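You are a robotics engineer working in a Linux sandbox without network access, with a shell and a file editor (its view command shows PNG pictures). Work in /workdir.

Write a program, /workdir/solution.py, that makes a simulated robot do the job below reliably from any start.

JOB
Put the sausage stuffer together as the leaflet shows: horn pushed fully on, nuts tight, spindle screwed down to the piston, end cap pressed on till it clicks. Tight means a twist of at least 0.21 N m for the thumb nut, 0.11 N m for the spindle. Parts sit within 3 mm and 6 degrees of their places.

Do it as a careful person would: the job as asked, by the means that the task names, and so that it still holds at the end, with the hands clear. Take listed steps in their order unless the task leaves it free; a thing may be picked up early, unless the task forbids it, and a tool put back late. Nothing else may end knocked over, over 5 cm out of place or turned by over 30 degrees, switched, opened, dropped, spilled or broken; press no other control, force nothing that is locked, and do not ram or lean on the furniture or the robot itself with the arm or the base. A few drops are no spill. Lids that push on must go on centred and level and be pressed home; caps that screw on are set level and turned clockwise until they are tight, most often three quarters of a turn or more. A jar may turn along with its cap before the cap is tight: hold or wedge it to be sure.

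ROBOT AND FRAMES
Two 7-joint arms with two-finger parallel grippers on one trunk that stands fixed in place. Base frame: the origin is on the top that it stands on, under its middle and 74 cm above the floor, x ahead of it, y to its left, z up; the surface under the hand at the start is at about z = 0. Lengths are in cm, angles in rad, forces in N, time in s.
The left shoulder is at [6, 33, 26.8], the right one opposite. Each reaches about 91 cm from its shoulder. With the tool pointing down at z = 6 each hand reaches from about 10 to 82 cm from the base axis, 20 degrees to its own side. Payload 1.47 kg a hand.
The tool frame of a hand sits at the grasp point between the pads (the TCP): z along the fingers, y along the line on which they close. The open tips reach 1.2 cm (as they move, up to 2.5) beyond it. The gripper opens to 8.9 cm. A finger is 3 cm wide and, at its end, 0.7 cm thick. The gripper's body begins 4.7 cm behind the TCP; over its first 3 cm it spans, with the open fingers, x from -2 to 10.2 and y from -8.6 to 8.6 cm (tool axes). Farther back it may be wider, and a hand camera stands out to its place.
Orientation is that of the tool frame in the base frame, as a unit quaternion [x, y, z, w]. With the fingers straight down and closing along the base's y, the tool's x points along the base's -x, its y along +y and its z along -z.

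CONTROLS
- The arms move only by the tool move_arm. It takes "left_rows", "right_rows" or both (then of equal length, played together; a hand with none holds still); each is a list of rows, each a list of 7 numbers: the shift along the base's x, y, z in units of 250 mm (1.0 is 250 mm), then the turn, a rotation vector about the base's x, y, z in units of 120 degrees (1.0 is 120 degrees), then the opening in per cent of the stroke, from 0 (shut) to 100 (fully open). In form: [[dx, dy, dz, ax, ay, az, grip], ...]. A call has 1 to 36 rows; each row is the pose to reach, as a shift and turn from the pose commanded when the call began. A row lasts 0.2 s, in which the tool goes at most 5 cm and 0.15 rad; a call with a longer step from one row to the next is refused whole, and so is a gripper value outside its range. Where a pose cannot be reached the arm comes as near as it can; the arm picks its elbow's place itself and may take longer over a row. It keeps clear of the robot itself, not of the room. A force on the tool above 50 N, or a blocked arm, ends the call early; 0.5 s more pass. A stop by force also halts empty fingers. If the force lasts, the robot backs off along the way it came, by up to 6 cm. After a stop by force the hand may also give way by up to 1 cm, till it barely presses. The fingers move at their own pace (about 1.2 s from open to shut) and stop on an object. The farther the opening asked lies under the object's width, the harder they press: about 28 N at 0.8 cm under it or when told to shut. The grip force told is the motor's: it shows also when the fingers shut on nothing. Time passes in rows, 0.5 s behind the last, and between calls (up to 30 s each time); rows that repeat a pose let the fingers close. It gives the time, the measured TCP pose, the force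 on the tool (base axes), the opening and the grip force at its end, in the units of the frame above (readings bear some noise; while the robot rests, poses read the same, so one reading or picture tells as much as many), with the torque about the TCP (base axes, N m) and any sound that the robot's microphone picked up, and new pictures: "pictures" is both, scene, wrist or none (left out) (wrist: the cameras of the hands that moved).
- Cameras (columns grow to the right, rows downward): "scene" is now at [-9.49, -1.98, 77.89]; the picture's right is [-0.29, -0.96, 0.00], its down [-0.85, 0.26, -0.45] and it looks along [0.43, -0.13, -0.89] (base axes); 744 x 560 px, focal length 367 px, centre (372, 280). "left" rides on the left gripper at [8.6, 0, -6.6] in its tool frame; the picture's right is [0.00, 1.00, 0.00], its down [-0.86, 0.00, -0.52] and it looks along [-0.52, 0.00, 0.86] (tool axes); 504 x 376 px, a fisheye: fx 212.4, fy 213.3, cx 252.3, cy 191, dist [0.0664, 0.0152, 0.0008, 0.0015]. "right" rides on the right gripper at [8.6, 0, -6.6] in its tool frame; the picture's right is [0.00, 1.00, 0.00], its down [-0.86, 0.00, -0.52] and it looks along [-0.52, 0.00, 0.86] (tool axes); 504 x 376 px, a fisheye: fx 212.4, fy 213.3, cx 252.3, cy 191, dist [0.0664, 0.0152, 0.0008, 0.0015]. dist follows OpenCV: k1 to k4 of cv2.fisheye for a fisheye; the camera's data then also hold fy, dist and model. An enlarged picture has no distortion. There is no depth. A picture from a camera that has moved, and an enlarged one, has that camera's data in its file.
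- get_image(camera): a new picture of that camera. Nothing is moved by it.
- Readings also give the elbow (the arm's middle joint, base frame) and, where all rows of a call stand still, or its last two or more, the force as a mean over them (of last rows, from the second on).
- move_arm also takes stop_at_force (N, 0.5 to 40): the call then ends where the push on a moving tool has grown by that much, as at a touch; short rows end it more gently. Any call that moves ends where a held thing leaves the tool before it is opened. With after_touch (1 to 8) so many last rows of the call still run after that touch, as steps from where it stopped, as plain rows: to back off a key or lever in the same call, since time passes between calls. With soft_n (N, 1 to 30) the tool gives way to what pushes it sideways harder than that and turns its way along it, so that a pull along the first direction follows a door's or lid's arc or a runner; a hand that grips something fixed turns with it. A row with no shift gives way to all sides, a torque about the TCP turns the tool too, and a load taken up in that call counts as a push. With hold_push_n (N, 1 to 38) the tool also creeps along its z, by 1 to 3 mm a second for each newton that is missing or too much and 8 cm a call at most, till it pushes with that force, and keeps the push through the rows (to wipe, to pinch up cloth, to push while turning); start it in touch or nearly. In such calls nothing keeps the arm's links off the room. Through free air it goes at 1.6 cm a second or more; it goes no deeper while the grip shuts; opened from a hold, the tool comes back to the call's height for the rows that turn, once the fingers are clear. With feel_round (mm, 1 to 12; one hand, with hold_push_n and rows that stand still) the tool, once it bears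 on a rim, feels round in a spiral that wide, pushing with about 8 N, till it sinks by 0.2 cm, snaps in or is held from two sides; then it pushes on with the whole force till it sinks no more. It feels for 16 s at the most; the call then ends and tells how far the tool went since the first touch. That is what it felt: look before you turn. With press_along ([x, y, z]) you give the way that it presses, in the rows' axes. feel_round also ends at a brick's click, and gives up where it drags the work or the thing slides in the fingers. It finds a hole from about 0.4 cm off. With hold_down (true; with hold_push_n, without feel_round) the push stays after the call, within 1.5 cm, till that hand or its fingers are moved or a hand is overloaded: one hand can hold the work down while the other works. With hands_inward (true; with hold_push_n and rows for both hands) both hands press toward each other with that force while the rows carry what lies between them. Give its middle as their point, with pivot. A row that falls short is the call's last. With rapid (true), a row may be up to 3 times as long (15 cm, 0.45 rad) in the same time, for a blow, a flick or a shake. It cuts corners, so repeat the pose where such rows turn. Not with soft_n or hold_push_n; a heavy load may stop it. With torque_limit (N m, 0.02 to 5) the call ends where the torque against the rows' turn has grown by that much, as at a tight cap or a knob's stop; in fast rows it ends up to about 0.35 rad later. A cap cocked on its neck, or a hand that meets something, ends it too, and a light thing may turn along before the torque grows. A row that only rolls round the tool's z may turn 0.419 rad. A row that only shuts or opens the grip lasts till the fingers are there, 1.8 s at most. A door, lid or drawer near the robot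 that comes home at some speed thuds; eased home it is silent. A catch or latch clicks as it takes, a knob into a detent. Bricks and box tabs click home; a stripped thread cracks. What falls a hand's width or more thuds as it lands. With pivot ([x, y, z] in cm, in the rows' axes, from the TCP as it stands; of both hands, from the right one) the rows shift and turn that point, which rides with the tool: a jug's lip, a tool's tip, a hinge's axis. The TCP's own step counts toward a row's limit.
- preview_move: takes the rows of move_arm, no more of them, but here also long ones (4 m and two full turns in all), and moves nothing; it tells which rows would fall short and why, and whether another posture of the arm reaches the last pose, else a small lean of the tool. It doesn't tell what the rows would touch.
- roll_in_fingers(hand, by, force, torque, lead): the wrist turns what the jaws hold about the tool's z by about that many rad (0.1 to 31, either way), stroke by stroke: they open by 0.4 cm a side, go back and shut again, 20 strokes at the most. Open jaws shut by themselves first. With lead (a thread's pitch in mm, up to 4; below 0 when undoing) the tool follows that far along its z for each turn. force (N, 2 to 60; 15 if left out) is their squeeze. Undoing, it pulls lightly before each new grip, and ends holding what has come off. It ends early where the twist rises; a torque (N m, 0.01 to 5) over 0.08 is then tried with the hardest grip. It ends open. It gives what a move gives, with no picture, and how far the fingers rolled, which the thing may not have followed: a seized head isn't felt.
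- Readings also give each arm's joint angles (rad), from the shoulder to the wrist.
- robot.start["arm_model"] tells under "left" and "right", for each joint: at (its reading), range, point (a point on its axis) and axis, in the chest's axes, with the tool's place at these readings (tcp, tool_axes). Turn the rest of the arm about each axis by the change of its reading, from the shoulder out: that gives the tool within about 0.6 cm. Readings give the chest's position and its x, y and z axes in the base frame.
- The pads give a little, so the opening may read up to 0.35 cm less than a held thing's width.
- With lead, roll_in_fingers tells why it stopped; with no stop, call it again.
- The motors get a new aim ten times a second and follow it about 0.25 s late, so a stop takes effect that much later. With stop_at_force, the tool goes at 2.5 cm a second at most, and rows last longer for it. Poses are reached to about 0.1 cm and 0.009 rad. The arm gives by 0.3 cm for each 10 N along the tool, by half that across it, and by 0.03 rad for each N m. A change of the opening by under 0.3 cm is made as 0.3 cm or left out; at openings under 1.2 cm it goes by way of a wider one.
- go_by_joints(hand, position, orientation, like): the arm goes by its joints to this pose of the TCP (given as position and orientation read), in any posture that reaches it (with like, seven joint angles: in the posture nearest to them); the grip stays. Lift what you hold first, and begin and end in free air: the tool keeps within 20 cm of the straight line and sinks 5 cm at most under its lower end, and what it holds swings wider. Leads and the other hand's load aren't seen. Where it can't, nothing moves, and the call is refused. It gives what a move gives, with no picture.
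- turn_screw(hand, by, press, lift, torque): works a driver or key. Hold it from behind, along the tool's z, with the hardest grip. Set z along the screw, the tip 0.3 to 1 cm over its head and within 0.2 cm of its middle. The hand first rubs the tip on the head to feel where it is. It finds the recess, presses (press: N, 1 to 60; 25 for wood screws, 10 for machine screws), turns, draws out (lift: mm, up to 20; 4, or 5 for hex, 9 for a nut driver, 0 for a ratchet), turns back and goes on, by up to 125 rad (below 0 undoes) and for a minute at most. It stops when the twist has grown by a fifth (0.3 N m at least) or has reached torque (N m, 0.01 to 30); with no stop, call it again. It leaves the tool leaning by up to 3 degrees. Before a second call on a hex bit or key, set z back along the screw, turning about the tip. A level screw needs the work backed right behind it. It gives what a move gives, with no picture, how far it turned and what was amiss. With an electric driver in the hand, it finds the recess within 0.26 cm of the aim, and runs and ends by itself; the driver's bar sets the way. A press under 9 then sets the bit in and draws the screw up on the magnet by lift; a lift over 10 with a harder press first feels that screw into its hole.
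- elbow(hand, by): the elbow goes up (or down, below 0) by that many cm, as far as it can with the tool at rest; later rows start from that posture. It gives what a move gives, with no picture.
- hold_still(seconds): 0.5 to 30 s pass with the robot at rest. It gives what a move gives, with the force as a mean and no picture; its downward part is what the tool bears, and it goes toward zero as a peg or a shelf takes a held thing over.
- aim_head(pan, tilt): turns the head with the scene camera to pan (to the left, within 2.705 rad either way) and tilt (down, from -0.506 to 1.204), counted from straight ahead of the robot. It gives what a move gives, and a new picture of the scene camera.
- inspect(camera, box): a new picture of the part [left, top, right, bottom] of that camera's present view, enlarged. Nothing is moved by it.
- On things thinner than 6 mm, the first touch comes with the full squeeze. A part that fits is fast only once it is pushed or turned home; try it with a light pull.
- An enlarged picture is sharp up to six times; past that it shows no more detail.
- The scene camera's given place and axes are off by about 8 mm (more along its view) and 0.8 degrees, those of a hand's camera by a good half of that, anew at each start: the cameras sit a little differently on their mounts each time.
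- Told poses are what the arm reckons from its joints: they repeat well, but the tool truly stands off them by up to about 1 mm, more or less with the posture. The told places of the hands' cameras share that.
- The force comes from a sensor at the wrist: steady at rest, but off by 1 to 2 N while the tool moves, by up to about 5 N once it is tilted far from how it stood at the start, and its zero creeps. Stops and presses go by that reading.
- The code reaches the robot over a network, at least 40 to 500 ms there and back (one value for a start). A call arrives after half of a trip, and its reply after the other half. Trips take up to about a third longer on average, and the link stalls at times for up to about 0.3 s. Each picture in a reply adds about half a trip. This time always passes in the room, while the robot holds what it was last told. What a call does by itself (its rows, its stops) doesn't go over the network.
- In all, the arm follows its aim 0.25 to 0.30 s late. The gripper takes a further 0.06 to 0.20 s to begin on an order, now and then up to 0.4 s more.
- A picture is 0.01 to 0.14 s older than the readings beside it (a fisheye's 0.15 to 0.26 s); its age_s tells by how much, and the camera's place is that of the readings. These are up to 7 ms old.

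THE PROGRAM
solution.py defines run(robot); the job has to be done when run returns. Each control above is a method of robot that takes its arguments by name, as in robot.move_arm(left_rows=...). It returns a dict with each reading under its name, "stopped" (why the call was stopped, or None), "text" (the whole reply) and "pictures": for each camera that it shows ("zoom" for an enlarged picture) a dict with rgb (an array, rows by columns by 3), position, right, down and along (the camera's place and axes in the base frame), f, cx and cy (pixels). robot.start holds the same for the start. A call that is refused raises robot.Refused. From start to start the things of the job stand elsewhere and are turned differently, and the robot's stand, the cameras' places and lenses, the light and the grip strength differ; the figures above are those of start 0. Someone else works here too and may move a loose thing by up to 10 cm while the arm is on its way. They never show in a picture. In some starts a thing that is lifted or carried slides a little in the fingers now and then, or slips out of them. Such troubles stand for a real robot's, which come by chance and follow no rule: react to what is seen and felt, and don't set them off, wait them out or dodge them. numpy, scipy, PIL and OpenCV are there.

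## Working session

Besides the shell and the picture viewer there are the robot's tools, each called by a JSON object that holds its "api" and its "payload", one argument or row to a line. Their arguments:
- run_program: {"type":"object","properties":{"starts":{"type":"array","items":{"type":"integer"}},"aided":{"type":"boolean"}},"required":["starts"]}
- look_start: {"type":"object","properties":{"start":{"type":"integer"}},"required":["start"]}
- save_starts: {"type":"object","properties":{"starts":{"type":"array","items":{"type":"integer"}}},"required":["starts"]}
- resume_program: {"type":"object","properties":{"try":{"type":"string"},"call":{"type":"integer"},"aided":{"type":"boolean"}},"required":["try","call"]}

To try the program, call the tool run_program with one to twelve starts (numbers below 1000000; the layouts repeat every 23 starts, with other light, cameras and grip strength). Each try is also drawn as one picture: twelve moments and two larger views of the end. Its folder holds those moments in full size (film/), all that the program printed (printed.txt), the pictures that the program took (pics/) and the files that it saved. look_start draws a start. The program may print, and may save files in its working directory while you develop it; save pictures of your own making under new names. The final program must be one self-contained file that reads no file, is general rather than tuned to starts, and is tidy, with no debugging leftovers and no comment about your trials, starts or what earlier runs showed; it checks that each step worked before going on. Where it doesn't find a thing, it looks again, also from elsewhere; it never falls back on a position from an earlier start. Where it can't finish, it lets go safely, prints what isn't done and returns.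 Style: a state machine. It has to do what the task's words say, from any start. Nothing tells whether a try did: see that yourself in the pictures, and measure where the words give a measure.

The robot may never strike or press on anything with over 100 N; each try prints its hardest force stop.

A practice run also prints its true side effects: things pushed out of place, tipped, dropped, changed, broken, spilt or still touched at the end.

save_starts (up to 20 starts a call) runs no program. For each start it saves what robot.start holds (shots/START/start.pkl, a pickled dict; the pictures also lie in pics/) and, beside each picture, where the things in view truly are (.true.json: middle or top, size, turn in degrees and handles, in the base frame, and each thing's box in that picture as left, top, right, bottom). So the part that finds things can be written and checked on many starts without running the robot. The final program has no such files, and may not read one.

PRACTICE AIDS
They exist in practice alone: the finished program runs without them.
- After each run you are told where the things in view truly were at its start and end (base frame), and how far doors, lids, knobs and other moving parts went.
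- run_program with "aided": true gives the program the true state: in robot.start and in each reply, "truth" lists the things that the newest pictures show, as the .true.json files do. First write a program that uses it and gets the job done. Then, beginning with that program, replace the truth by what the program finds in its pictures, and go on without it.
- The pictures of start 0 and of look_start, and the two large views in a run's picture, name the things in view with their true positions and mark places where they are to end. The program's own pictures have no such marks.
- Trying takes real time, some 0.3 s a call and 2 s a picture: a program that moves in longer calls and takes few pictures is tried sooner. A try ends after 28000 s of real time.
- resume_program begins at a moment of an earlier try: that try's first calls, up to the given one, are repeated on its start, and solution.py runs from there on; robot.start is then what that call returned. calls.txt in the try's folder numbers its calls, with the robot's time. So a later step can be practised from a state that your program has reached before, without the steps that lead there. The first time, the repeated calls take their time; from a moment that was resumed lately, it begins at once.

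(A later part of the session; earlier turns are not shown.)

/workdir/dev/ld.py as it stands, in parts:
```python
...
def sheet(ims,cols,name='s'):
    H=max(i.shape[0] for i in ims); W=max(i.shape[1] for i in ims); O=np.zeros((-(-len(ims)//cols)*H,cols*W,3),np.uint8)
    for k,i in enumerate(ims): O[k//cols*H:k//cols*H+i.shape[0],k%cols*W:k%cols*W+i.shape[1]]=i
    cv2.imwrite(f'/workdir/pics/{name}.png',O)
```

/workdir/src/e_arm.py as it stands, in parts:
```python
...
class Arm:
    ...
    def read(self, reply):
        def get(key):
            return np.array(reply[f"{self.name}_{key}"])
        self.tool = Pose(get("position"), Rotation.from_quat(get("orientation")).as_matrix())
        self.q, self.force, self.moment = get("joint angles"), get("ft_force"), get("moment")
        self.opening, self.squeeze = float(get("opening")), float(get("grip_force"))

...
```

```bash
cd /workdir; head -40 tab.txt; cat dev/truth.py; ls shots shots/4 shots/4/pics; cat shots/4/pics/*scene*.true.json | head -80
```

```text
--- start 0
  crank           [24.1, 21.5, 2.2] [8.9, 2.3, 4.4] 1.0 0 [0.0, 4.4] {}
  crossbar        [30.4, -43.6, 0.6] [15.0, 3.2, 1.2] 25.0 0 [0.0, 1.2] {}
  drip dish       [13.7, -7.2, 1.1] [5.2, 5.2, 2.2] 109.0 0 [0.0, 2.2] {}
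  end cap         [39.7, 21.6, 0.9] [2.2, 2.2, 1.7] 91.0 0 [0.0, 1.7] {}
  leaflet         [60.6, -7.9, 13.3] [42.0, 19.3, 26.5] -90.0 0 [0.0, 26.5] {}
  parts rest      [30.8, 10.9, 1.6] [12.0, 10.0, 3.2] -96.0 0 [0.0, 3.2] {}
  piston          [11.6, -46.2, 2.1] [5.3, 5.3, 4.2] -88.0 0 [0.0, 4.2] {}
  spacer ring     [41.1, 11.5, 0.4] [2.6, 2.6, 0.8] -155.0 0 [0.0, 0.8] {}
  spindle         [30.5, 7.4, 6.6] [2.8, 2.8, 11.6] -96.0 0 [0.8, 12.4] {}
  stuffer barrel  [36.6, -21.2, 5.0] [6.0, 9.4, 10.0] 72.0 0 [0.0, 10.0] {}
  stuffer base    [31.3, -6.5, 7.9] [16.0, 19.0, 15.8] -90.0 0 [0.0, 15.8] {}
  stuffing horn   [31.2, 13.9, 2.7] [2.5, 2.5, 8.2] -96.0 90 [1.4, 3.9] {}
  thumb nut       [25.6, -28.1, 0.7] [3.0, 3.0, 1.4] -2.0 0 [0.0, 1.4] {}
  thumb nut       [46.5, -11.8, 0.7] [3.0, 3.0, 1.4] 144.0 0 [0.0, 1.4] {}
--- start 1
  crank           [32.3, 17.2, 2.2] [8.9, 2.3, 4.4] -36.0 0 [0.0, 4.4] {}
  crossbar        [43.3, -40.6, 0.6] [15.0, 3.2, 1.2] -96.0 0 [0.0, 1.2] {}
  drip dish       [30.7, -53.0, 1.1] [5.2, 5.2, 2.2] -72.0 0 [0.0, 2.2] {}
  end cap         [46.7, 16.1, 0.9] [2.2, 2.2, 1.7] 89.0 0 [0.0, 1.7] {}
  leaflet         [61.2, -19.6, 13.3] [42.0, 19.3, 26.5] -92.0 0 [0.0, 26.5] {}
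  parts rest      [39.0, 1.0, 1.6] [12.0, 10.0, 3.2] -60.0 0 [0.0, 3.2] {}
  piston          [18.4, -38.1, 2.1] [5.3, 5.3, 4.2] -67.0 0 [0.0, 4.2] {}
  spacer ring     [8.0, -4.4, 0.4] [2.6, 2.6, 0.8] 166.0 0 [0.0, 0.8] {}
  spindle         [40.8, -2.0, 6.6] [2.8, 2.8, 11.6] -60.0 0 [0.8, 12.4] {}
  stuffer barrel  [32.2, -37.3, 5.0] [6.0, 9.4, 10.0] 84.0 0 [0.0, 10.0] {}
  stuffer base    [28.9, -17.4, 7.9] [16.0, 19.0, 15.8] -93.0 0 [0.0, 15.8] {}
  stuffing horn   [37.6, 3.6, 2.7] [2.5, 2.5, 8.2] -60.0 90 [1.4, 3.9] {}
  thumb nut       [13.1, -23.2, 0.7] [3.0, 3.0, 1.4] -130.0 0 [0.0, 1.4] {}
  thumb nut       [38.3, -52.8, 0.7] [3.0, 3.0, 1.4] 148.0 0 [0.0, 1.4] {}
--- start 2
  crank           [20.6, 47.0, 2.2] [8.9, 2.3, 4.4] -58.0 0 [0.0, 4.4] {}
  crossbar        [44.9, -16.6, 0.6] [15.0, 3.2, 1.2] 80.0 0 [0.0, 1.2] {}
  drip dish       [21.0, 13.6, 1.1] [5.2, 5.2, 2.2] 40.0 0 [0.0, 2.2] {}
  end cap         [13.5, 27.8, 0.9] [2.2, 2.2, 1.7] -163.0 0 [0.0, 1.7] {}
  leaflet         [60.5, 13.3, 13.3] [42.0, 19.3, 26.5] -88.0 0 [0.0, 26.5] {}
  parts rest      [27.4, 30.5, 1.6] [12.0, 10.0, 3.2] -90.0 0 [0.0, 3.2] {}
  piston          [10.7, -22.6, 2.1] [5.3, 5.3, 4.2] -131.0 0 [0.0, 4.2] {}
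  spacer ring     [45.5, 40.6, 0.4] [2.6, 2.6, 0.8] 10.0 0 [0.0, 0.8] {}
  spindle         [27.4, 27.0, 6.6] [2.8, 2.8, 11.6] -90.0 0 [0.8, 12.4] {}
import json,numpy as np
def layout(s):
    T={}
    for c in ['scene','right','left']:
        for t in json.load(open(f'/workdir/shots/{s%23}/pics/000_{c}.true.json'))['things']:
            T[(t['name'],tuple(t['centre']))]=t
    return list(T.values())
shots:
0
1
10
11
12
13
14
15
16
17
18
19
2
20
21
22
3
4
5
6
7
8
9

shots/4:
pics
start.pkl

shots/4/pics:
000_left.json
000_left.png
000_left.true.json
000_right.json
000_right.png
000_right.true.json
000_scene.json
000_scene.png
000_scene.true.json
{"time_s": 0.0, "things": [{"name": "stuffer base", "centre": [29.3, 4.2, 7.9], "size": [16.0, 19.0, 15.8], "yaw": -93.0, "tilt": 0, "foot_top_z": [0.0, 15.8], "box": [299, 237, 371, 330]}, {"name": "drip dish", "centre": [39.4, -23.7, 1.1], "size": [5.2, 5.2, 2.2], "yaw": 152.0, "tilt": 0, "foot_top_z": [0.0, 2.2], "box": [431, 233, 451, 253]}, {"name": "stuffer barrel", "centre": [27.7, -15.0, 5.0], "size": [6.0, 9.4, 10.0], "yaw": -8.0, "tilt": 0, "foot_top_z": [0.0, 10.0], "box": [395, 258, 437, 300]}, {"name": "stuffing horn", "centre": [34.4, 27.5, 2.7], "size": [2.5, 2.5, 8.2], "yaw": -79.0, "tilt": 90, "foot_top_z": [1.4, 3.9], "box": [230, 262, 244, 295]}, {"name": "piston", "centre": [17.9, -11.7, 2.1], "size": [5.3, 5.3, 4.2], "yaw": -125.0, "tilt": 0, "foot_top_z": [0.0, 4.2], "box": [396, 315, 420, 339]}, {"name": "crossbar", "centre": [36.3, -41.8, 0.6], "size": [15.0, 3.2, 1.2], "yaw": -88.0, "tilt": 0, "foot_top_z": [0.0, 1.2], "box": [481, 237, 542, 257]}, {"name": "spacer ring", "centre": [44.4, 37.6, 0.4], "size": [2.6, 2.6, 0.8], "yaw": 20.0, "tilt": 0, "foot_top_z": [0.0, 0.8], "box": [198, 248, 210, 258]},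 {"name": "crank", "centre": [49.8, 28.9, 2.2], "size": [8.9, 2.3, 4.4], "yaw": -176.0, "tilt": 0, "foot_top_z": [0.0, 4.4], "box": [229, 218, 244, 247]}, {"name": "thumb nut", "centre": [20.6, -27.3, 0.7], "size": [3.0, 3.0, 1.4], "yaw": 122.0, "tilt": 0, "foot_top_z": [0.0, 1.4], "box": [465, 302, 479, 315]}, {"name": "thumb nut", "centre": [41.6, -9.2, 0.7], "size": [3.0, 3.0, 1.4], "yaw": 101.0, "tilt": 0, "foot_top_z": [0.0, 1.4], "box": [378, 237, 390, 248]}, {"name": "spindle", "centre": [35.6, 21.1, 6.6], "size": [2.8, 2.8, 11.6], "yaw": -79.0, "tilt": 0, "foot_top_z": [0.8, 12.4], "box": [250, 249, 267, 273]}, {"name": "end cap", "centre": [15.7, 29.2, 0.9], "size": [2.2, 2.2, 1.7], "yaw": 4.0, "tilt": 0, "foot_top_z": [0.0, 1.7], "box": [222, 351, 234, 363]}, {"name": "leaflet", "centre": [57.7, -7.5, 13.3], "size": [42.0, 19.3, 26.5], "yaw": -94.0, "tilt": 0, "foot_top_z": [0.0, 26.5], "box": [274, 96, 461, 228]}, {"name": "parts rest", "centre": [34.9, 24.5, 1.6], "size": [12.0, 10.0, 3.2], "yaw": -79.0, "tilt": 0, "foot_top_z": [0.0, 3.2], "box": [226, 256, 281, 304]}]}
```

View /workdir/pics/layouts.png

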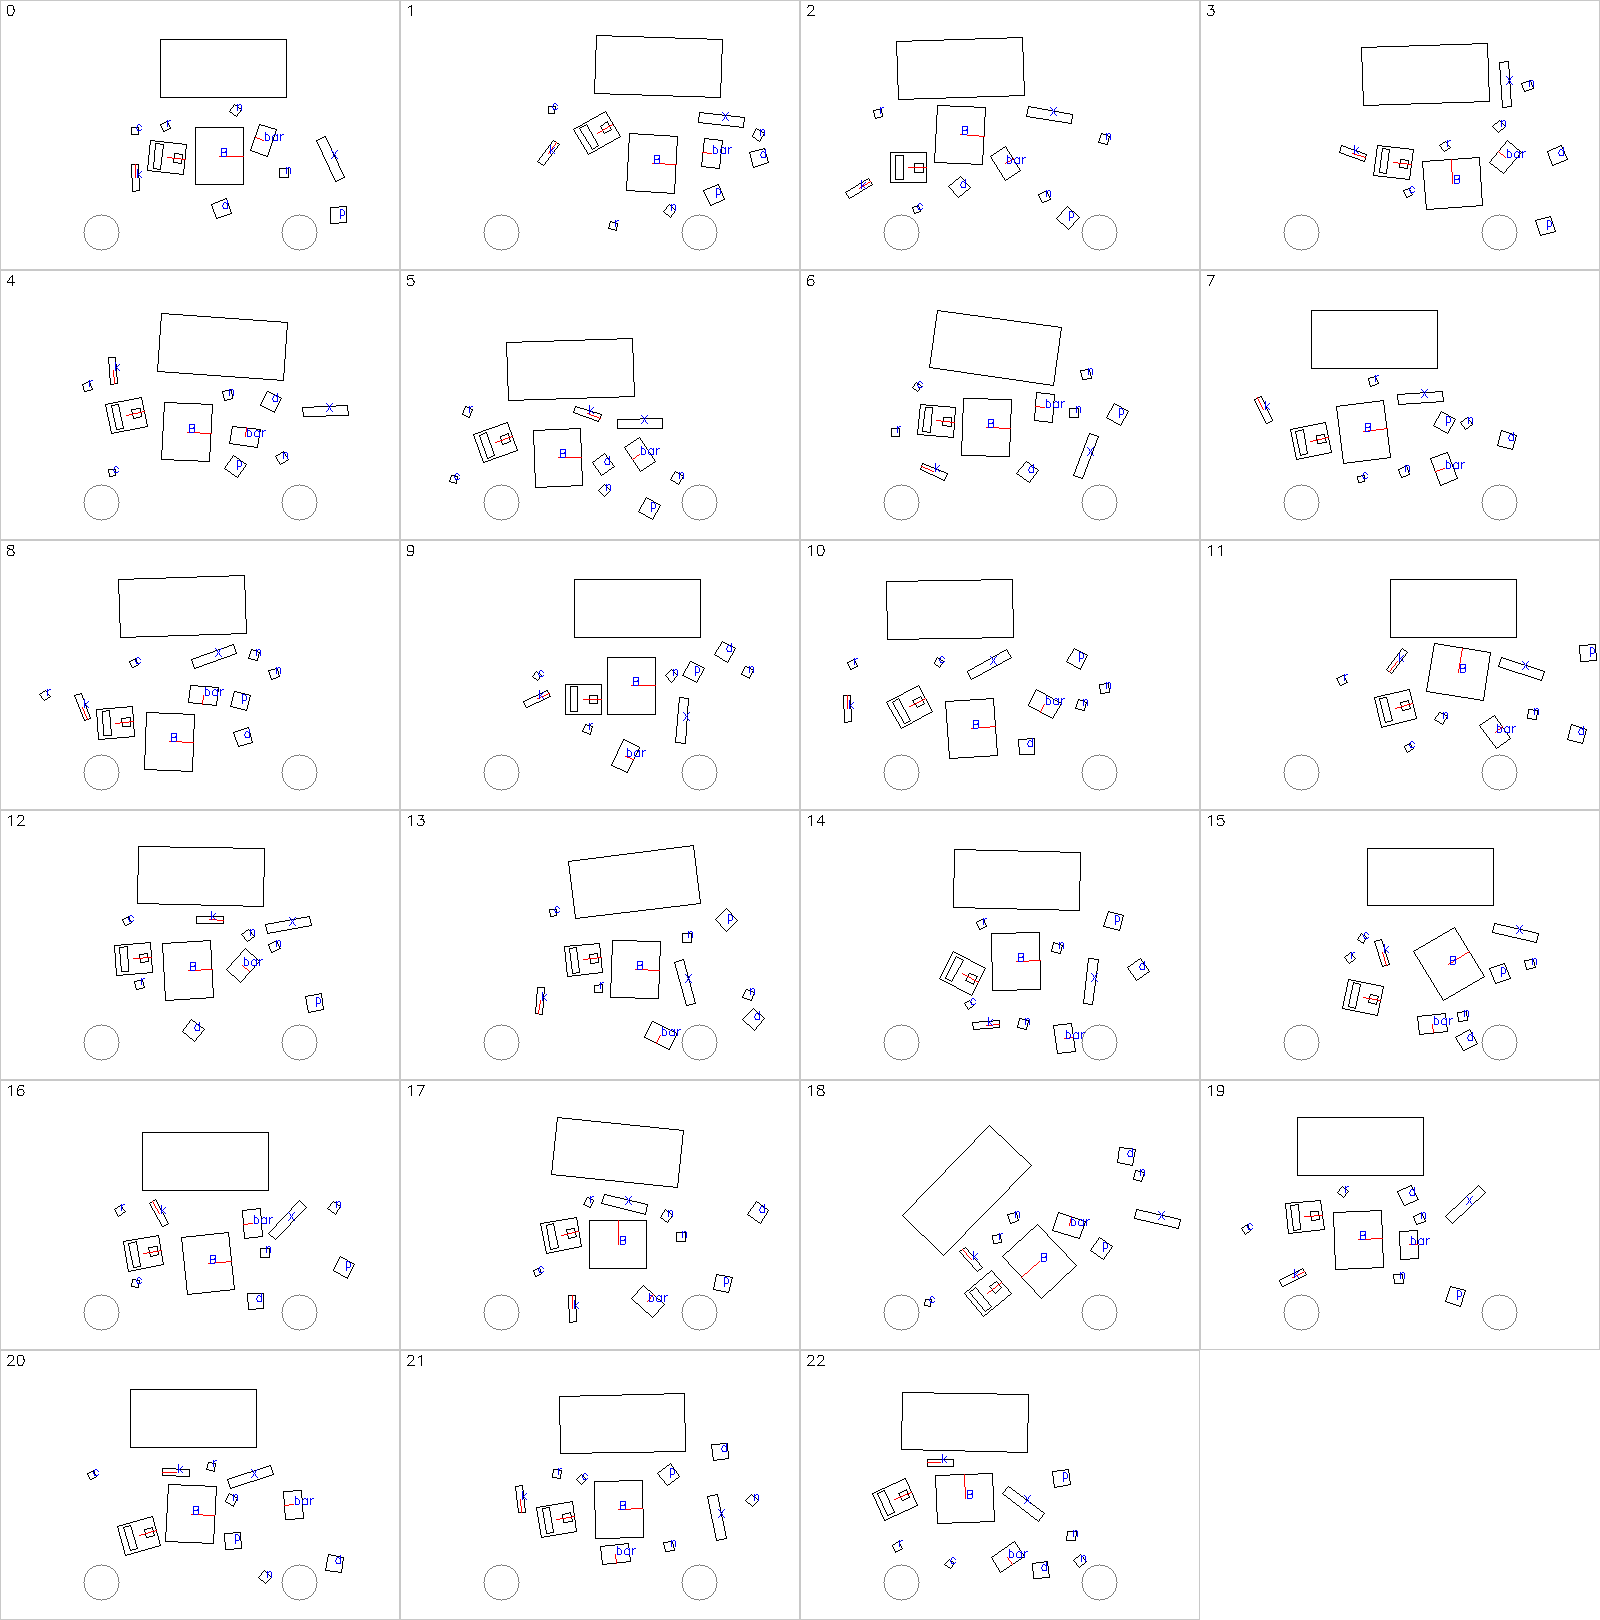

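View /workdir/start0/pics/000_scene.png

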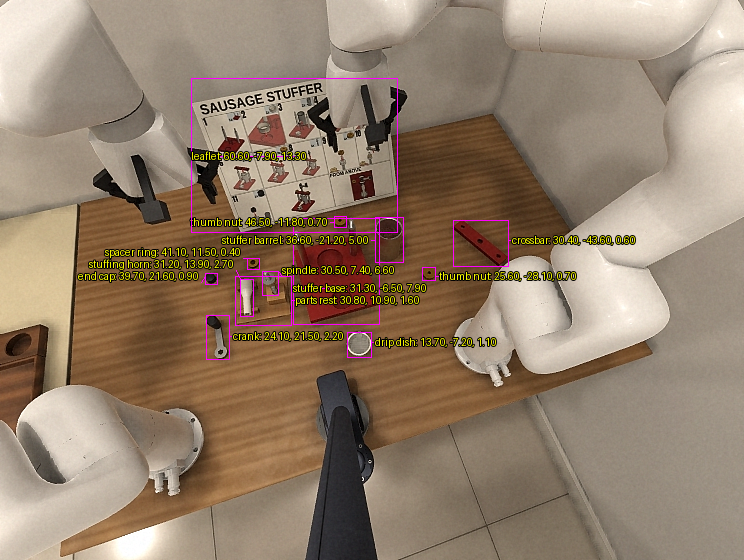

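```bash
cd /workdir; cat dev/ld.py dev/t2.py dev/pk.py; cat runs/020_start4/printed.txt | tail -20; python - <<'E'
import pickle,numpy as np
np.set_printoptions(suppress=True,precision=3,linewidth=160)
s=pickle.load(open('shots/4/start.pkl','rb'))
print(s.keys())
for h in ('left','right'):
    for k,v in s['arm_model'][h].items(): print(h,k,np.array(v).tolist())
print({k:v for k,v in s['pictures']['scene'].items() if k!='rgb'})
E
```

```text
import pickle,sys,time,glob
for f in ('a_geometry','b_pictures','c_parts','d_kinematics'): exec(open(f'/workdir/src/{f}.py').read())
np.set_printoptions(suppress=True,linewidth=170)
def pic(s,mount=None):
    R=s['told'][1]; return Picture(dict(rgb=s['rgb'],position=s['told'][0],right=R[:,0],down=R[:,1],along=R[:,2],f=s['f'],cx=s['centre'][0]+.5,cy=s['centre'][1]+.5),s['mount'] if mount is None else mount)
def dots(p,sh,pose,scr=(),sc=1,col=(0,255,0),im=None):
    if im is None: im=cv2.resize(p.rgb[:,:,::-1].astype(np.uint8),None,fx=sc,fy=sc,interpolation=cv2.INTER_CUBIC).copy()
    for u in p.project(pose@visible_outline(p,sh,pose,scr)[0]): cv2.circle(im,tuple(int(v) for v in np.round(((u+.5)*sc-.5)*16)),14,col,-1,cv2.LINE_AA,4)
    return im
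def sheet(ims,cols,name='s'):
    H=max(i.shape[0] for i in ims); W=max(i.shape[1] for i in ims); O=np.zeros((-(-len(ims)//cols)*H,cols*W,3),np.uint8)
    for k,i in enumerate(ims): O[k//cols*H:k//cols*H+i.shape[0],k%cols*W:k%cols*W+i.shape[1]]=i
    cv2.imwrite(f'/workdir/pics/{name}.png',O)
exec(open('/workdir/dev/ld.py').read())
S=pickle.load(open('runs/013_start4/shots.pkl','rb')); print([s['tag'] for s in S])
B0=Pose(*pickle.load(open('runs/009_start4/ck_cal.pkl','rb'))['P']['base'][1]); print('cal base',B0.p,B0.yaw, 'stud',B0@vec(5.8,4.5,15.8))
d=pickle.load(open('runs/013_start4/ck_nutready.pkl','rb')); B=Pose(*d['P']['base'][1]); print('used',B.p,B.yaw,'stud',B@vec(5.8,4.5,15.8),'felt',B@vec(5.75,4.65,15.8)); print('held',d['v']['held'][0])
s=S[6]; p=pic(s); STUD=Shape([circle(.29,15.8,count=24),Flank(.4,14.3,.4,15.5,count=10)],[drum(.39,0,15.6)])
scr=placed(B@Pose((0,4.5,13)),CROSSBAR.solids)
for sp in ((.3,.3,0,0,0,0),(.3,.3,.3,0,0,0)):
    Q,sup=fit(STUD,B0@Pose((5.8,4.5,0)),[p],sp,scr); print('stud only',Q.p,sup)
    Q2,sup=fit(CROSSBAR,B0@Pose((0,4.5,13)),[p],sp[:5]+(.02,)); print('bar',Q2@vec(5.8,0,0),sup)
im=dots(p,BASE,B,scr,3); im=dots(p,STUD,Q,scr,3,(255,0,0),im)[1100:1512,100:700]
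s=S[5]; p=pic(s); T=Pose(*s['tool']); N=T@Pose(*d['v']['held'])
for sp in ((.3,.3,0,0,0,0),(.3,.3,.3,0,0,0),(.3,.3,.3,.05,.05,0)):
    Q,sup=fit(NUT,N,[p],sp,placed(T,gripper_screens(3))); print('nut',(T.inverse()@Q).p,sup)
sheet([im,dots(p,NUT,N)],2)
import sys,pickle,cv2,numpy as np
# pk.py file cols scale idx...
S=pickle.load(open(sys.argv[1],'rb')); cols=int(sys.argv[2]); sc=float(sys.argv[3])
idx=[int(a) for a in sys.argv[4:]]
if not idx: print(' '.join(f"{i}:{s['tag']}" for i,s in enumerate(S))); sys.exit()
ims=[]
for i in idx:
    im=cv2.resize(S[i]['rgb'][:,:,::-1],None,fx=sc,fy=sc,interpolation=cv2.INTER_AREA if sc<1 else cv2.INTER_CUBIC).copy()
    cv2.putText(im,f"{i} {S[i]['tag']}",(3,14),0,0.5,(0,255,255),1); ims.append(im)
H=max(i.shape[0] for i in ims); W=max(i.shape[1] for i in ims)
O=np.zeros(((len(ims)+cols-1)//cols*H,cols*W,3),np.uint8)
for k,i in enumerate(ims): O[k//cols*H:k//cols*H+i.shape[0],k%cols*W:k%cols*W+i.shape[1]]=i
cv2.imwrite('/workdir/pics/s.png',O)

During handling of the above exception, another exception occurred:

Traceback (most recent call last):
  File "solution.py", line 827, in run
    h.pick(R,'cap',round_grasps(.3,2.2),4.2,spread=(.5,.5,0,0,0,0))
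    ~~~~~~^^^^^^^^^^^^^^^^^^^^^^^^^^^^^^^^^^^^^^^^^^^^^^^^^^^^^^^^^
  File "solution.py", line 799, in pick
    _,_,i,q=s.best(arm,[P@g for g in grasps],[k],lift); s.go(arm,q); s.cell.call('hold_still',seconds=.5)
                                                        ~~~~^^^^^^^
  File "solution.py", line 791, in go
    route,score=arm.route(q,s.things(skip)); print(' route',len(route),round(score,2)); arm.follow(route)
                                                                                        ~~~~~~~~~~^^^^^^^
  File "solution.py", line 625, in follow
    raise Trouble(f"the {self.name} arm has no way there: {refusal}")
<run_path>.Trouble: the right arm has no way there: it found no way there; nothing moved
dict_keys(['stopped', 'text', 'time', 'left_position', 'left_orientation', 'left_ft_force', 'left_moment', 'left_opening', 'left_grip_force', 'left_joint angles', 'left_elbow', 'right_position', 'right_orientation', 'right_ft_force', 'right_moment', 'right_opening', 'right_grip_force', 'right_joint angles', 'right_elbow', 'chest position', 'chest axes', 'head pan, tilt', 'pictures', 'arm_model'])
left at [-0.96098, -0.61226, 0.71297, 2.20226, 0.38973, 1.4392, 2.74278]
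left range [[-3.05433, 3.05433], [-2.02458, 2.05949], [-3.05433, 3.05433], [-0.05236, 3.15905], [-3.05433, 3.05433], [-1.65806, 3.10669], [-3.05433, 3.05433]]
left point [[6.0, 33.0, 0.0], [6.0, 33.0, 0.0], [-3.65, 19.2, 23.98], [1.03, 19.89, 26.26], [34.32, 30.75, 28.85], [34.32, 30.75, 28.85], [41.32, 33.7, 19.14]]
left axis [[0.0, 0.0, -1.0], [-0.8197, 0.5728, 0.0], [0.3292, 0.4712, -0.8183], [-0.3136, 0.872, 0.3759], [-0.9133, -0.3853, 0.1321], [-0.3888, 0.9213, -0.0008], [0.0004, 0.001, 1.0]]
left slides [False, False, False, False, False, False, False]
left tcp [41.32, 33.68, 4.16]
left tool_axes [[-1.0, -0.0006, 0.0004], [-0.0006, 1.0, -0.001], [-0.0004, -0.001, -1.0]]
right at [0.67073, -0.11886, 0.05707, 1.99823, 0.00611, 1.26257, -2.41746]
right range [[-3.05433, 3.05433], [-2.02458, 2.05949], [-3.05433, 3.05433], [-0.05236, 3.15905], [-3.05433, 3.05433], [-1.65806, 3.10669], [-3.05433, 3.05433]]
right point [[6.0, -33.0, 0.0], [6.0, -33.0, 0.0], [3.28, -35.16, 29.1], [7.17, -31.69, 29.72], [33.31, -8.44, 26.69], [33.31, -8.44, 26.69], [39.0, -3.41, 16.99]]
right axis [[0.0, 0.0, 1.0], [-0.6216, 0.7834, 0.0], [-0.0929, -0.0737, 0.993], [-0.665, 0.7469, -0.0068], [0.7129, 0.632, -0.3039], [-0.6636, 0.7481, -0.0009], [0.0002, -0.001, -1.0]]
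right slides [False, False, False, False, False, False, False]
right tcp [39.0, -3.42, 2.01]
right tool_axes [[-1.0, -0.0014, -0.0002], [-0.0014, 1.0, -0.001], [0.0002, -0.001, -1.0]]
{'position': array([-9.3 , -0.79, 77.85]), 'right': array([-0.116, -0.993,  0.   ]), 'down': array([-0.888,  0.104, -0.449]), 'along': array([ 0.446, -0.052, -0.894]), 'f': 350.9, 'cx': 372.0, 'cy': 280.0, 'age_s': 0.095}
```

```bash
cd /workdir; cat > solution.py <<'E'
import pickle
def run(robot):
    out=[robot.start['pictures']['scene']]
    for pan in (0.9,0.0,-0.9):
        r=robot.aim_head(pan=pan,tilt=1.204); out.append(r['pictures']['scene'])
    z=robot.inspect(camera='scene',box=[200,100,500,400])['pictures']['zoom']
    print(z['rgb'].shape,{k:v for k,v in z.items() if k!='rgb'},r['time'])
    s={k:v for k,v in robot.start.items()}
    pickle.dump(dict(start=s,pans=out,zoom=z),open('head.pkl','wb'))
E
```

```text
(no output)
```

{"api": "run_program", "payload": {
  "starts": [23,24,25,26,28,31,34,41]
}}

```text
start 23: the program ran to its end; ended at 7 s after 4 calls; force stops 0; side effects: none; picture: runs/021_start23/film.png
truly, at the start (base frame, cm): stuffer base middle [31.3, -6.5, 7.9], turned -90.0 degrees; drip dish middle [13.7, -7.2, 1.1], turned 109.0 degrees; stuffer barrel middle [36.6, -21.2, 5.0], turned 72.0 degrees; stuffing horn middle [31.2, 13.9, 2.7], turned -96.0 degrees; piston middle [11.6, -46.2, 2.1], turned -88.0 degrees; crossbar middle [30.4, -43.6, 0.6], turned 25.0 degrees; spacer ring middle [41.1, 11.5, 0.4], turned -155.0 degrees; crank middle [24.1, 21.5, 2.2], turned 1.0 degrees; thumb nut middle [25.6, -28.1, 0.7], turned -2.0 degrees; thumb nut middle [46.5, -11.8, 0.7], turned 144.0 degrees; spindle middle [30.5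, 7.4, 6.6], turned -96.0 degrees; end cap middle [39.7, 21.6, 0.9], turned 91.0 degrees; leaflet middle [60.6, -7.9, 13.3], turned -90.0 degrees; parts rest middle [30.8, 10.9, 1.6], turned -96.0 degrees
truly, at the end (base frame, cm): stuffer base middle [31.3, -6.5, 7.9], turned -90.0 degrees; drip dish middle [13.7, -7.2, 1.1], turned 109.0 degrees; stuffer barrel middle [36.6, -21.2, 5.0], turned 72.0 degrees; stuffing horn middle [31.2, 13.9, 2.7], turned -96.0 degrees; piston middle [11.6, -46.2, 2.1], turned -88.0 degrees; crossbar middle [30.4, -43.6, 0.6], turned 25.0 degrees; spacer ring middle [41.1, 11.5, 0.4], turned -155.0 degrees; crank middle [24.1, 21.5, 2.2], turned 1.0 degrees; thumb nut middle [25.6, -28.1, 0.7], turned -2.0 degrees; thumb nut middle [46.5, -11.8, 0.7], turned 144.0 degrees; spindle middle [30.5, 7.4, 6.6], turned -96.0 degrees; end cap middle [39.7, 21.6, 0.9], turned 91.0 degrees; leaflet middle [60.6, -7.9, 13.3], turned -90.0 degrees; parts rest middle [30.8, 10.9, 1.6], turned -96.0 degrees
(560, 744, 3) {'position': array([-12.29,  -4.69,  77.25]), 'right': array([-0.7839, -0.6209,  0.    ]), 'down': array([-0.5785,  0.7303, -0.3633]), 'along': array([ 0.2256, -0.2848, -0.9317]), 'f': 603.5, 'cx': 413.1, 'cy': 336.0, 'age_s': 0.043} 6.0

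start 24: the program ran to its end; ended at 6 s after 4 calls; force stops 0; side effects: none; picture: runs/021_start24/film.png
truly, at the start (base frame, cm): stuffer base middle [28.9, -17.4, 7.9], turned -93.0 degrees; drip dish middle [30.7, -53.0, 1.1], turned -72.0 degrees; stuffer barrel middle [32.2, -37.3, 5.0], turned 84.0 degrees; stuffing horn middle [37.6, 3.7, 2.7], turned -60.0 degrees; piston middle [18.4, -38.1, 2.1], turned -67.0 degrees; crossbar middle [43.3, -40.5, 0.6], turned -96.0 degrees; spacer ring middle [8.0, -4.4, 0.4], turned 166.0 degrees; crank middle [32.2, 17.2, 2.2], turned -36.0 degrees; thumb nut middle [13.1, -23.2, 0.7], turned -130.0 degrees; thumb nut middle [38.3, -52.7, 0.7], turned 148.0 degrees; spindle middle [40.8, -2.0, 6.6], turned -60.0 degrees; end cap middle [46.7, 16.1, 0.9], turned 89.0 degrees; parts rest middle [39.0, 1.0, 1.6], turned -60.0 degrees; leaflet middle [61.2, -19.5, 13.3], turned -92.0 degrees
truly, at the end (base frame, cm): stuffer base middle [28.9, -17.4, 7.9], turned -93.0 degrees; drip dish middle [30.7, -53.0, 1.1], turned -72.0 degrees; stuffer barrel middle [32.2, -37.3, 5.0], turned 84.0 degrees; stuffing horn middle [37.6, 3.7, 2.7], turned -60.0 degrees; piston middle [18.4, -38.1, 2.1], turned -67.0 degrees; crossbar middle [43.3, -40.5, 0.6], turned -96.0 degrees; spacer ring middle [8.0, -4.4, 0.4], turned 166.0 degrees; crank middle [32.2, 17.2, 2.2], turned -36.0 degrees; thumb nut middle [13.1, -23.2, 0.7], turned -130.0 degrees; thumb nut middle [38.3, -52.7, 0.7], turned 148.0 degrees; spindle middle [40.8, -2.0, 6.6], turned -60.0 degrees; end cap middle [46.7, 16.1, 0.9], turned 89.0 degrees; parts rest middle [39.0, 1.0, 1.6], turned -60.0 degrees; leaflet middle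 [61.2, -19.5, 13.3], turned -92.0 degrees
(560, 744, 3) {'position': array([-12.28,  -4.69,  77.25]), 'right': array([-0.7834, -0.6215,  0.    ]), 'down': array([-0.579 ,  0.7298, -0.3635]), 'along': array([ 0.2259, -0.2848, -0.9316]), 'f': 590.9, 'cx': 413.1, 'cy': 336.0, 'age_s': 0.065} 5.4

start 25: the program ran to its end; ended at 6 s after 4 calls; force stops 0; side effects: none; picture: runs/021_start25/film.png
truly, at the start (base frame, cm): stuffer base middle [38.4, 13.3, 7.9], turned -93.0 degrees; drip dish middle [21.0, 13.6, 1.1], turned 40.0 degrees; stuffer barrel middle [28.8, -1.9, 5.0], turned -57.0 degrees; stuffing horn middle [27.5, 33.5, 2.7], turned -90.0 degrees; piston middle [10.7, -22.6, 2.1], turned -131.0 degrees; crossbar middle [44.9, -16.6, 0.6], turned 80.0 degrees; spacer ring middle [45.5, 40.6, 0.4], turned 10.0 degrees; crank middle [20.6, 47.0, 2.2], turned -58.0 degrees; thumb nut middle [17.7, -14.9, 0.7], turned -65.0 degrees; thumb nut middle [36.9, -34.7, 0.7], turned 163.0 degrees; spindle middle [27.4, 27.0, 6.6], turned -90.0 degrees; end cap middle [13.5, 27.8, 0.9], turned -163.0 degrees; parts rest middle [27.4, 30.5, 1.6], turned -90.0 degrees; leaflet middle [60.5, 13.3, 13.3], turned -88.0 degrees
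truly, at the end (base frame, cm): stuffer base middle [38.4, 13.3, 7.9], turned -93.0 degrees; drip dish middle [21.0, 13.6, 1.1], turned 40.0 degrees; stuffer barrel middle [28.8, -1.9, 5.0], turned -57.0 degrees; stuffing horn middle [27.5, 33.5, 2.7], turned -90.0 degrees; piston middle [10.7, -22.6, 2.1], turned -131.0 degrees; crossbar middle [44.9, -16.6, 0.6], turned 80.0 degrees; spacer ring middle [45.5, 40.6, 0.4], turned 10.0 degrees; crank middle [20.6, 47.0, 2.2], turned -58.0 degrees; thumb nut middle [17.7, -14.9, 0.7], turned -65.0 degrees; thumb nut middle [36.9, -34.7, 0.7], turned 163.0 degrees; spindle middle [27.4, 27.0, 6.6], turned -90.0 degrees; end cap middle [13.5, 27.8, 0.9], turned -163.0 degrees; parts rest middle [27.4, 30.5, 1.6], turned -90.0 degrees; leaflet middle [60.5, 13.3, 13.3], turned -88.0 degrees
(560, 744, 3) {'position': array([-12.3 ,  -4.67,  77.24]), 'right': array([-0.7841, -0.6207,  0.    ]), 'down': array([-0.5787,  0.731 , -0.3617]), 'along': array([ 0.2245, -0.2836, -0.9323]), 'f': 647.2, 'cx': 413.1, 'cy': 336.0, 'age_s': 0.041} 5.6

start 26: the program ran to its end; ended at 6 s after 4 calls; force stops 0; side effects: none; picture: runs/021_start26/film.png
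truly, at the start (base frame, cm): stuffer base middle [22.2, -17.6, 7.9], turned 4.0 degrees; drip dish middle [31.5, -52.4, 1.1], turned 111.0 degrees; stuffer barrel middle [30.9, -35.2, 5.0], turned 51.0 degrees; stuffing horn middle [29.6, 5.1, 2.7], turned -97.0 degrees; piston middle [8.0, -48.5, 2.1], turned 17.0 degrees; crossbar middle [55.2, -35.2, 0.6], turned -176.0 degrees; spacer ring middle [34.5, -15.0, 0.4], turned -55.0 degrees; crank middle [32.2, 15.7, 2.2], turned -109.0 degrees; thumb nut middle [54.6, -42.5, 0.7], turned -161.0 degrees; thumb nut middle [41.2, -33.0, 0.7], turned -138.0 degrees; spindle middle [28.7, -1.3, 6.6], turned -97.0 degrees; end cap middle [19.1, -2.7, 0.9], turned 113.0 degrees; leaflet middle [58.5, -8.5, 13.3], turned -88.0 degrees; parts rest middle [29.2, 2.2, 1.6], turned -97.0 degrees
truly, at the end (base frame, cm): stuffer base middle [22.2, -17.6, 7.9], turned 4.0 degrees; drip dish middle [31.5, -52.4, 1.1], turned 111.0 degrees; stuffer barrel middle [30.9, -35.2, 5.0], turned 51.0 degrees; stuffing horn middle [29.6, 5.1, 2.7], turned -97.0 degrees; piston middle [8.0, -48.5, 2.1], turned 17.0 degrees; crossbar middle [55.2, -35.2, 0.6], turned -176.0 degrees; spacer ring middle [34.5, -15.0, 0.4], turned -55.0 degrees; crank middle [32.2, 15.7, 2.2], turned -109.0 degrees; thumb nut middle [54.6, -42.5, 0.7], turned -161.0 degrees; thumb nut middle [41.2, -33.0, 0.7], turned -138.0 degrees; spindle middle [28.7, -1.3, 6.6], turned -97.0 degrees; end cap middle [19.1, -2.7, 0.9], turned 113.0 degrees; leaflet middle [58.5, -8.5, 13.3], turned -88.0 degrees; parts rest middle [29.2, 2.2, 1.6], turned -97.0 degrees
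(560, 744, 3) {'position': array([-12.3 ,  -4.67,  77.24]), 'right': array([-0.7837, -0.6212,  0.    ]), 'down': array([-0.5791,  0.7306, -0.3619]), 'along': array([ 0.2248, -0.2836, -0.9322]), 'f': 570.0, 'cx': 413.1, 'cy': 336.0, 'age_s': 0.017} 5.7

start 28: the program ran to its end; ended at 6 s after 4 calls; force stops 0; side effects: none; picture: runs/021_start28/film.png
truly, at the start (base frame, cm): stuffer base middle [20.7, 14.0, 7.9], turned -88.0 degrees; drip dish middle [18.5, -1.1, 1.1], turned 37.0 degrees; stuffer barrel middle [21.9, -13.3, 5.0], turned 123.0 degrees; stuffing horn middle [24.9, 37.7, 2.7], turned -70.0 degrees; piston middle [3.9, -16.5, 2.1], turned -29.0 degrees; crossbar middle [32.1, -13.4, 0.6], turned -89.0 degrees; spacer ring middle [36.0, 44.1, 0.4], turned 67.0 degrees; crank middle [35.4, 4.2, 2.2], turned -109.0 degrees; thumb nut middle [14.0, -25.7, 0.7], turned -31.0 degrees; thumb nut middle [9.8, -1.5, 0.7], turned -42.0 degrees; spindle middle [27.0, 31.5, 6.6], turned -70.0 degrees; end cap middle [13.6, 48.7, 0.9], turned -13.0 degrees; leaflet middle [50.1, 9.7, 13.3], turned -88.0 degrees; parts rest middle [25.8, 34.8, 1.6], turned -70.0 degrees
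truly, at the end (base frame, cm): stuffer base middle [20.7, 14.0, 7.9], turned -88.0 degrees; drip dish middle [18.5, -1.1, 1.1], turned 37.0 degrees; stuffer barrel middle [21.9, -13.3, 5.0], turned 123.0 degrees; stuffing horn middle [24.9, 37.7, 2.7], turned -70.0 degrees; piston middle [3.9, -16.5, 2.1], turned -29.0 degrees; crossbar middle [32.1, -13.4, 0.6], turned -89.0 degrees; spacer ring middle [36.0, 44.1, 0.4], turned 67.0 degrees; crank middle [35.4, 4.2, 2.2], turned -109.0 degrees; thumb nut middle [14.0, -25.7, 0.7], turned -31.0 degrees; thumb nut middle [9.8, -1.5, 0.7], turned -42.0 degrees; spindle middle [27.0, 31.5, 6.6], turned -70.0 degrees; end cap middle [13.6, 48.7, 0.9], turned -13.0 degrees; leaflet middle [50.1, 9.7, 13.3], turned -88.0 degrees; parts rest middle [25.8, 34.8, 1.6], turned -70.0 degrees
(560, 744, 3) {'position': array([-12.29,  -4.68,  77.24]), 'right': array([-0.7843, -0.6204,  0.    ]), 'down': array([-0.5781,  0.7309, -0.3629]), 'along': array([ 0.2251, -0.2846, -0.9318]), 'f': 668.4, 'cx': 413.1, 'cy': 336.0, 'age_s': 0.109} 5.6

start 31: the program ran to its end; ended at 6 s after 4 calls; force stops 0; side effects: none; picture: runs/021_start31/film.png
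truly, at the start (base frame, cm): stuffer base middle [16.1, 10.3, 7.9], turned -92.0 degrees; drip dish middle [17.6, -14.4, 1.1], turned 107.0 degrees; stuffer barrel middle [31.6, -1.1, 5.0], turned 175.0 degrees; stuffing horn middle [22.2, 31.1, 2.7], turned -86.0 degrees; piston middle [29.7, -13.5, 2.1], turned 76.0 degrees; crossbar middle [44.5, -4.7, 0.6], turned -70.0 degrees; spacer ring middle [31.5, 51.6, 0.4], turned -51.0 degrees; crank middle [27.6, 39.1, 2.2], turned -160.0 degrees; thumb nut middle [38.7, -24.8, 0.7], turned 106.0 degrees; thumb nut middle [44.9, -18.1, 0.7], turned -18.0 degrees; spindle middle [22.6, 24.6, 6.6], turned -86.0 degrees; end cap middle [42.3, 22.0, 0.9], turned 25.0 degrees; leaflet middle [61.2, 5.9, 13.3], turned -88.0 degrees; parts rest middle [22.3, 28.1, 1.6], turned -86.0 degrees
truly, at the end (base frame, cm): stuffer base middle [16.1, 10.3, 7.9], turned -92.0 degrees; drip dish middle [17.6, -14.4, 1.1], turned 107.0 degrees; stuffer barrel middle [31.6, -1.1, 5.0], turned 175.0 degrees; stuffing horn middle [22.2, 31.1, 2.7], turned -86.0 degrees; piston middle [29.7, -13.5, 2.1], turned 76.0 degrees; crossbar middle [44.5, -4.7, 0.6], turned -70.0 degrees; spacer ring middle [31.5, 51.6, 0.4], turned -51.0 degrees; crank middle [27.6, 39.1, 2.2], turned -160.0 degrees; thumb nut middle [38.7, -24.8, 0.7], turned 106.0 degrees; thumb nut middle [44.9, -18.1, 0.7], turned -18.0 degrees; spindle middle [22.6, 24.6, 6.6], turned -86.0 degrees; end cap middle [42.3, 22.0, 0.9], turned 25.0 degrees; leaflet middle [61.2, 5.9, 13.3], turned -88.0 degrees; parts rest middle [22.3, 28.1, 1.6], turned -86.0 degrees
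(560, 744, 3) {'position': array([-12.28,  -4.68,  77.25]), 'right': array([-0.7831, -0.6219,  0.    ]), 'down': array([-0.5793,  0.7296, -0.3635]), 'along': array([ 0.226 , -0.2846, -0.9316]), 'f': 608.5, 'cx': 413.1, 'cy': 336.0, 'age_s': 0.049} 5.4

start 34: the program ran to its end; ended at 6 s after 4 calls; force stops 0; side effects: none; picture: runs/021_start34/film.png
truly, at the start (base frame, cm): stuffer base middle [39.3, -19.6, 7.9], turned -9.0 degrees; drip dish middle [18.6, -59.0, 1.1], turned 163.0 degrees; stuffer barrel middle [19.3, -31.7, 5.0], turned -54.0 degrees; stuffing horn middle [26.7, 4.6, 2.7], turned -76.0 degrees; piston middle [45.6, -62.7, 2.1], turned 4.0 degrees; crossbar middle [40.3, -40.4, 0.6], turned 72.0 degrees; spacer ring middle [36.5, 19.3, 0.4], turned -154.0 degrees; crank middle [43.0, 1.0, 2.2], turned 144.0 degrees; thumb nut middle [25.1, -44.1, 0.7], turned 177.0 degrees; thumb nut middle [23.9, -13.7, 0.7], turned 150.0 degrees; spindle middle [28.2, -1.8, 6.6], turned -76.0 degrees; end cap middle [14.1, -2.9, 0.9], turned 31.0 degrees; leaflet middle [60.6, -17.9, 13.3], turned -90.0 degrees; parts rest middle [27.3, 1.6, 1.6], turned -76.0 degrees
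truly, at the end (base frame, cm): stuffer base middle [39.3, -19.6, 7.9], turned -9.0 degrees; drip dish middle [18.6, -59.0, 1.1], turned 163.0 degrees; stuffer barrel middle [19.3, -31.7, 5.0], turned -54.0 degrees; stuffing horn middle [26.7, 4.6, 2.7], turned -76.0 degrees; piston middle [45.6, -62.7, 2.1], turned 4.0 degrees; crossbar middle [40.3, -40.4, 0.6], turned 72.0 degrees; spacer ring middle [36.5, 19.3, 0.4], turned -154.0 degrees; crank middle [43.0, 1.0, 2.2], turned 144.0 degrees; thumb nut middle [25.1, -44.1, 0.7], turned 177.0 degrees; thumb nut middle [23.9, -13.7, 0.7], turned 150.0 degrees; spindle middle [28.2, -1.8, 6.6], turned -76.0 degrees; end cap middle [14.1, -2.9, 0.9], turned 31.0 degrees; leaflet middle [60.6, -17.9, 13.3], turned -90.0 degrees; parts rest middle [27.3, 1.6, 1.6], turned -76.0 degrees
(560, 744, 3) {'position': array([-12.3 ,  -4.68,  77.24]), 'right': array([-0.7845, -0.6202,  0.    ]), 'down': array([-0.5782,  0.7313, -0.3617]), 'along': array([ 0.2243, -0.2837, -0.9323]), 'f': 669.0, 'cx': 413.1, 'cy': 336.0, 'age_s': 0.039} 5.4

start 41: the program ran to its end; ended at 5 s after 4 calls; force stops 0; side effects: none; picture: runs/021_start41/film.png
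truly, at the start (base frame, cm): stuffer base middle [22.9, -13.1, 7.9], turned 133.0 degrees; drip dish middle [57.9, -42.1, 1.1], turned 81.0 degrees; stuffer barrel middle [34.8, -23.0, 5.0], turned -17.0 degrees; stuffing horn middle [10.2, 6.5, 2.7], turned -50.0 degrees; piston middle [27.2, -33.9, 2.1], turned -35.0 degrees; crossbar middle [37.0, -52.4, 0.6], turned -103.0 degrees; spacer ring middle [30.3, 1.0, 0.4], turned 7.0 degrees; crank middle [23.5, 9.6, 2.2], turned 40.0 degrees; thumb nut middle [51.4, -46.2, 0.7], turned 76.0 degrees; thumb nut middle [37.4, -4.4, 0.7], turned 106.0 degrees; spindle middle [14.3, 1.4, 6.6], turned -50.0 degrees; end cap middle [9.1, 24.0, 0.9], turned 174.0 degrees; leaflet middle [46.5, 11.1, 13.3], turned -44.0 degrees; parts rest middle [12.1, 4.1, 1.6], turned -50.0 degrees
truly, at the end (base frame, cm): stuffer base middle [22.9, -13.1, 7.9], turned 133.0 degrees; drip dish middle [57.9, -42.1, 1.1], turned 81.0 degrees; stuffer barrel middle [34.8, -23.0, 5.0], turned -17.0 degrees; stuffing horn middle [10.2, 6.5, 2.7], turned -50.0 degrees; piston middle [27.2, -33.9, 2.1], turned -35.0 degrees; crossbar middle [37.0, -52.4, 0.6], turned -103.0 degrees; spacer ring middle [30.3, 1.0, 0.4], turned 7.0 degrees; crank middle [23.5, 9.6, 2.2], turned 40.0 degrees; thumb nut middle [51.4, -46.2, 0.7], turned 76.0 degrees; thumb nut middle [37.4, -4.4, 0.7], turned 106.0 degrees; spindle middle [14.3, 1.4, 6.6], turned -50.0 degrees; end cap middle [9.1, 24.0, 0.9], turned 174.0 degrees; leaflet middle [46.5, 11.1, 13.3], turned -44.0 degrees; parts rest middle [12.1, 4.1, 1.6], turned -50.0 degrees
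(560, 744, 3) {'position': array([-12.28,  -4.68,  77.24]), 'right': array([-0.7829, -0.6221,  0.    ]), 'down': array([-0.5798,  0.7297, -0.3626]), 'along': array([ 0.2256, -0.2839, -0.9319]), 'f': 544.2, 'cx': 413.1, 'cy': 336.0, 'age_s': 0.109} 5.3
```

```bash
ls /workdir/runs
```

```text
003_start1
004_start0
005_start0
006_start0
007_start0
008_start4
009_start4
010_start4
011_start4
012_start4
013_start4
014_start4
015_start4
016_start4
017_start4
018_start4
019_start4
020_start4
021_start23
021_start24
021_start25
021_start26
021_start28
021_start31
021_start34
021_start41
```

```bash
cd /workdir; python - <<'E'
exec(open('dev/ld.py').read())
ims=[]
for s in (25,34,41):
    d=pickle.load(open(f'runs/021_start{s}/head.pkl','rb'))
    for p in d['pans'][1:]: ims.append(cv2.resize(p['rgb'][:,:,::-1],None,fx=.75,fy=.75,interpolation=cv2.INTER_AREA))
sheet(ims,3)
E
```

```text
(no output)
```

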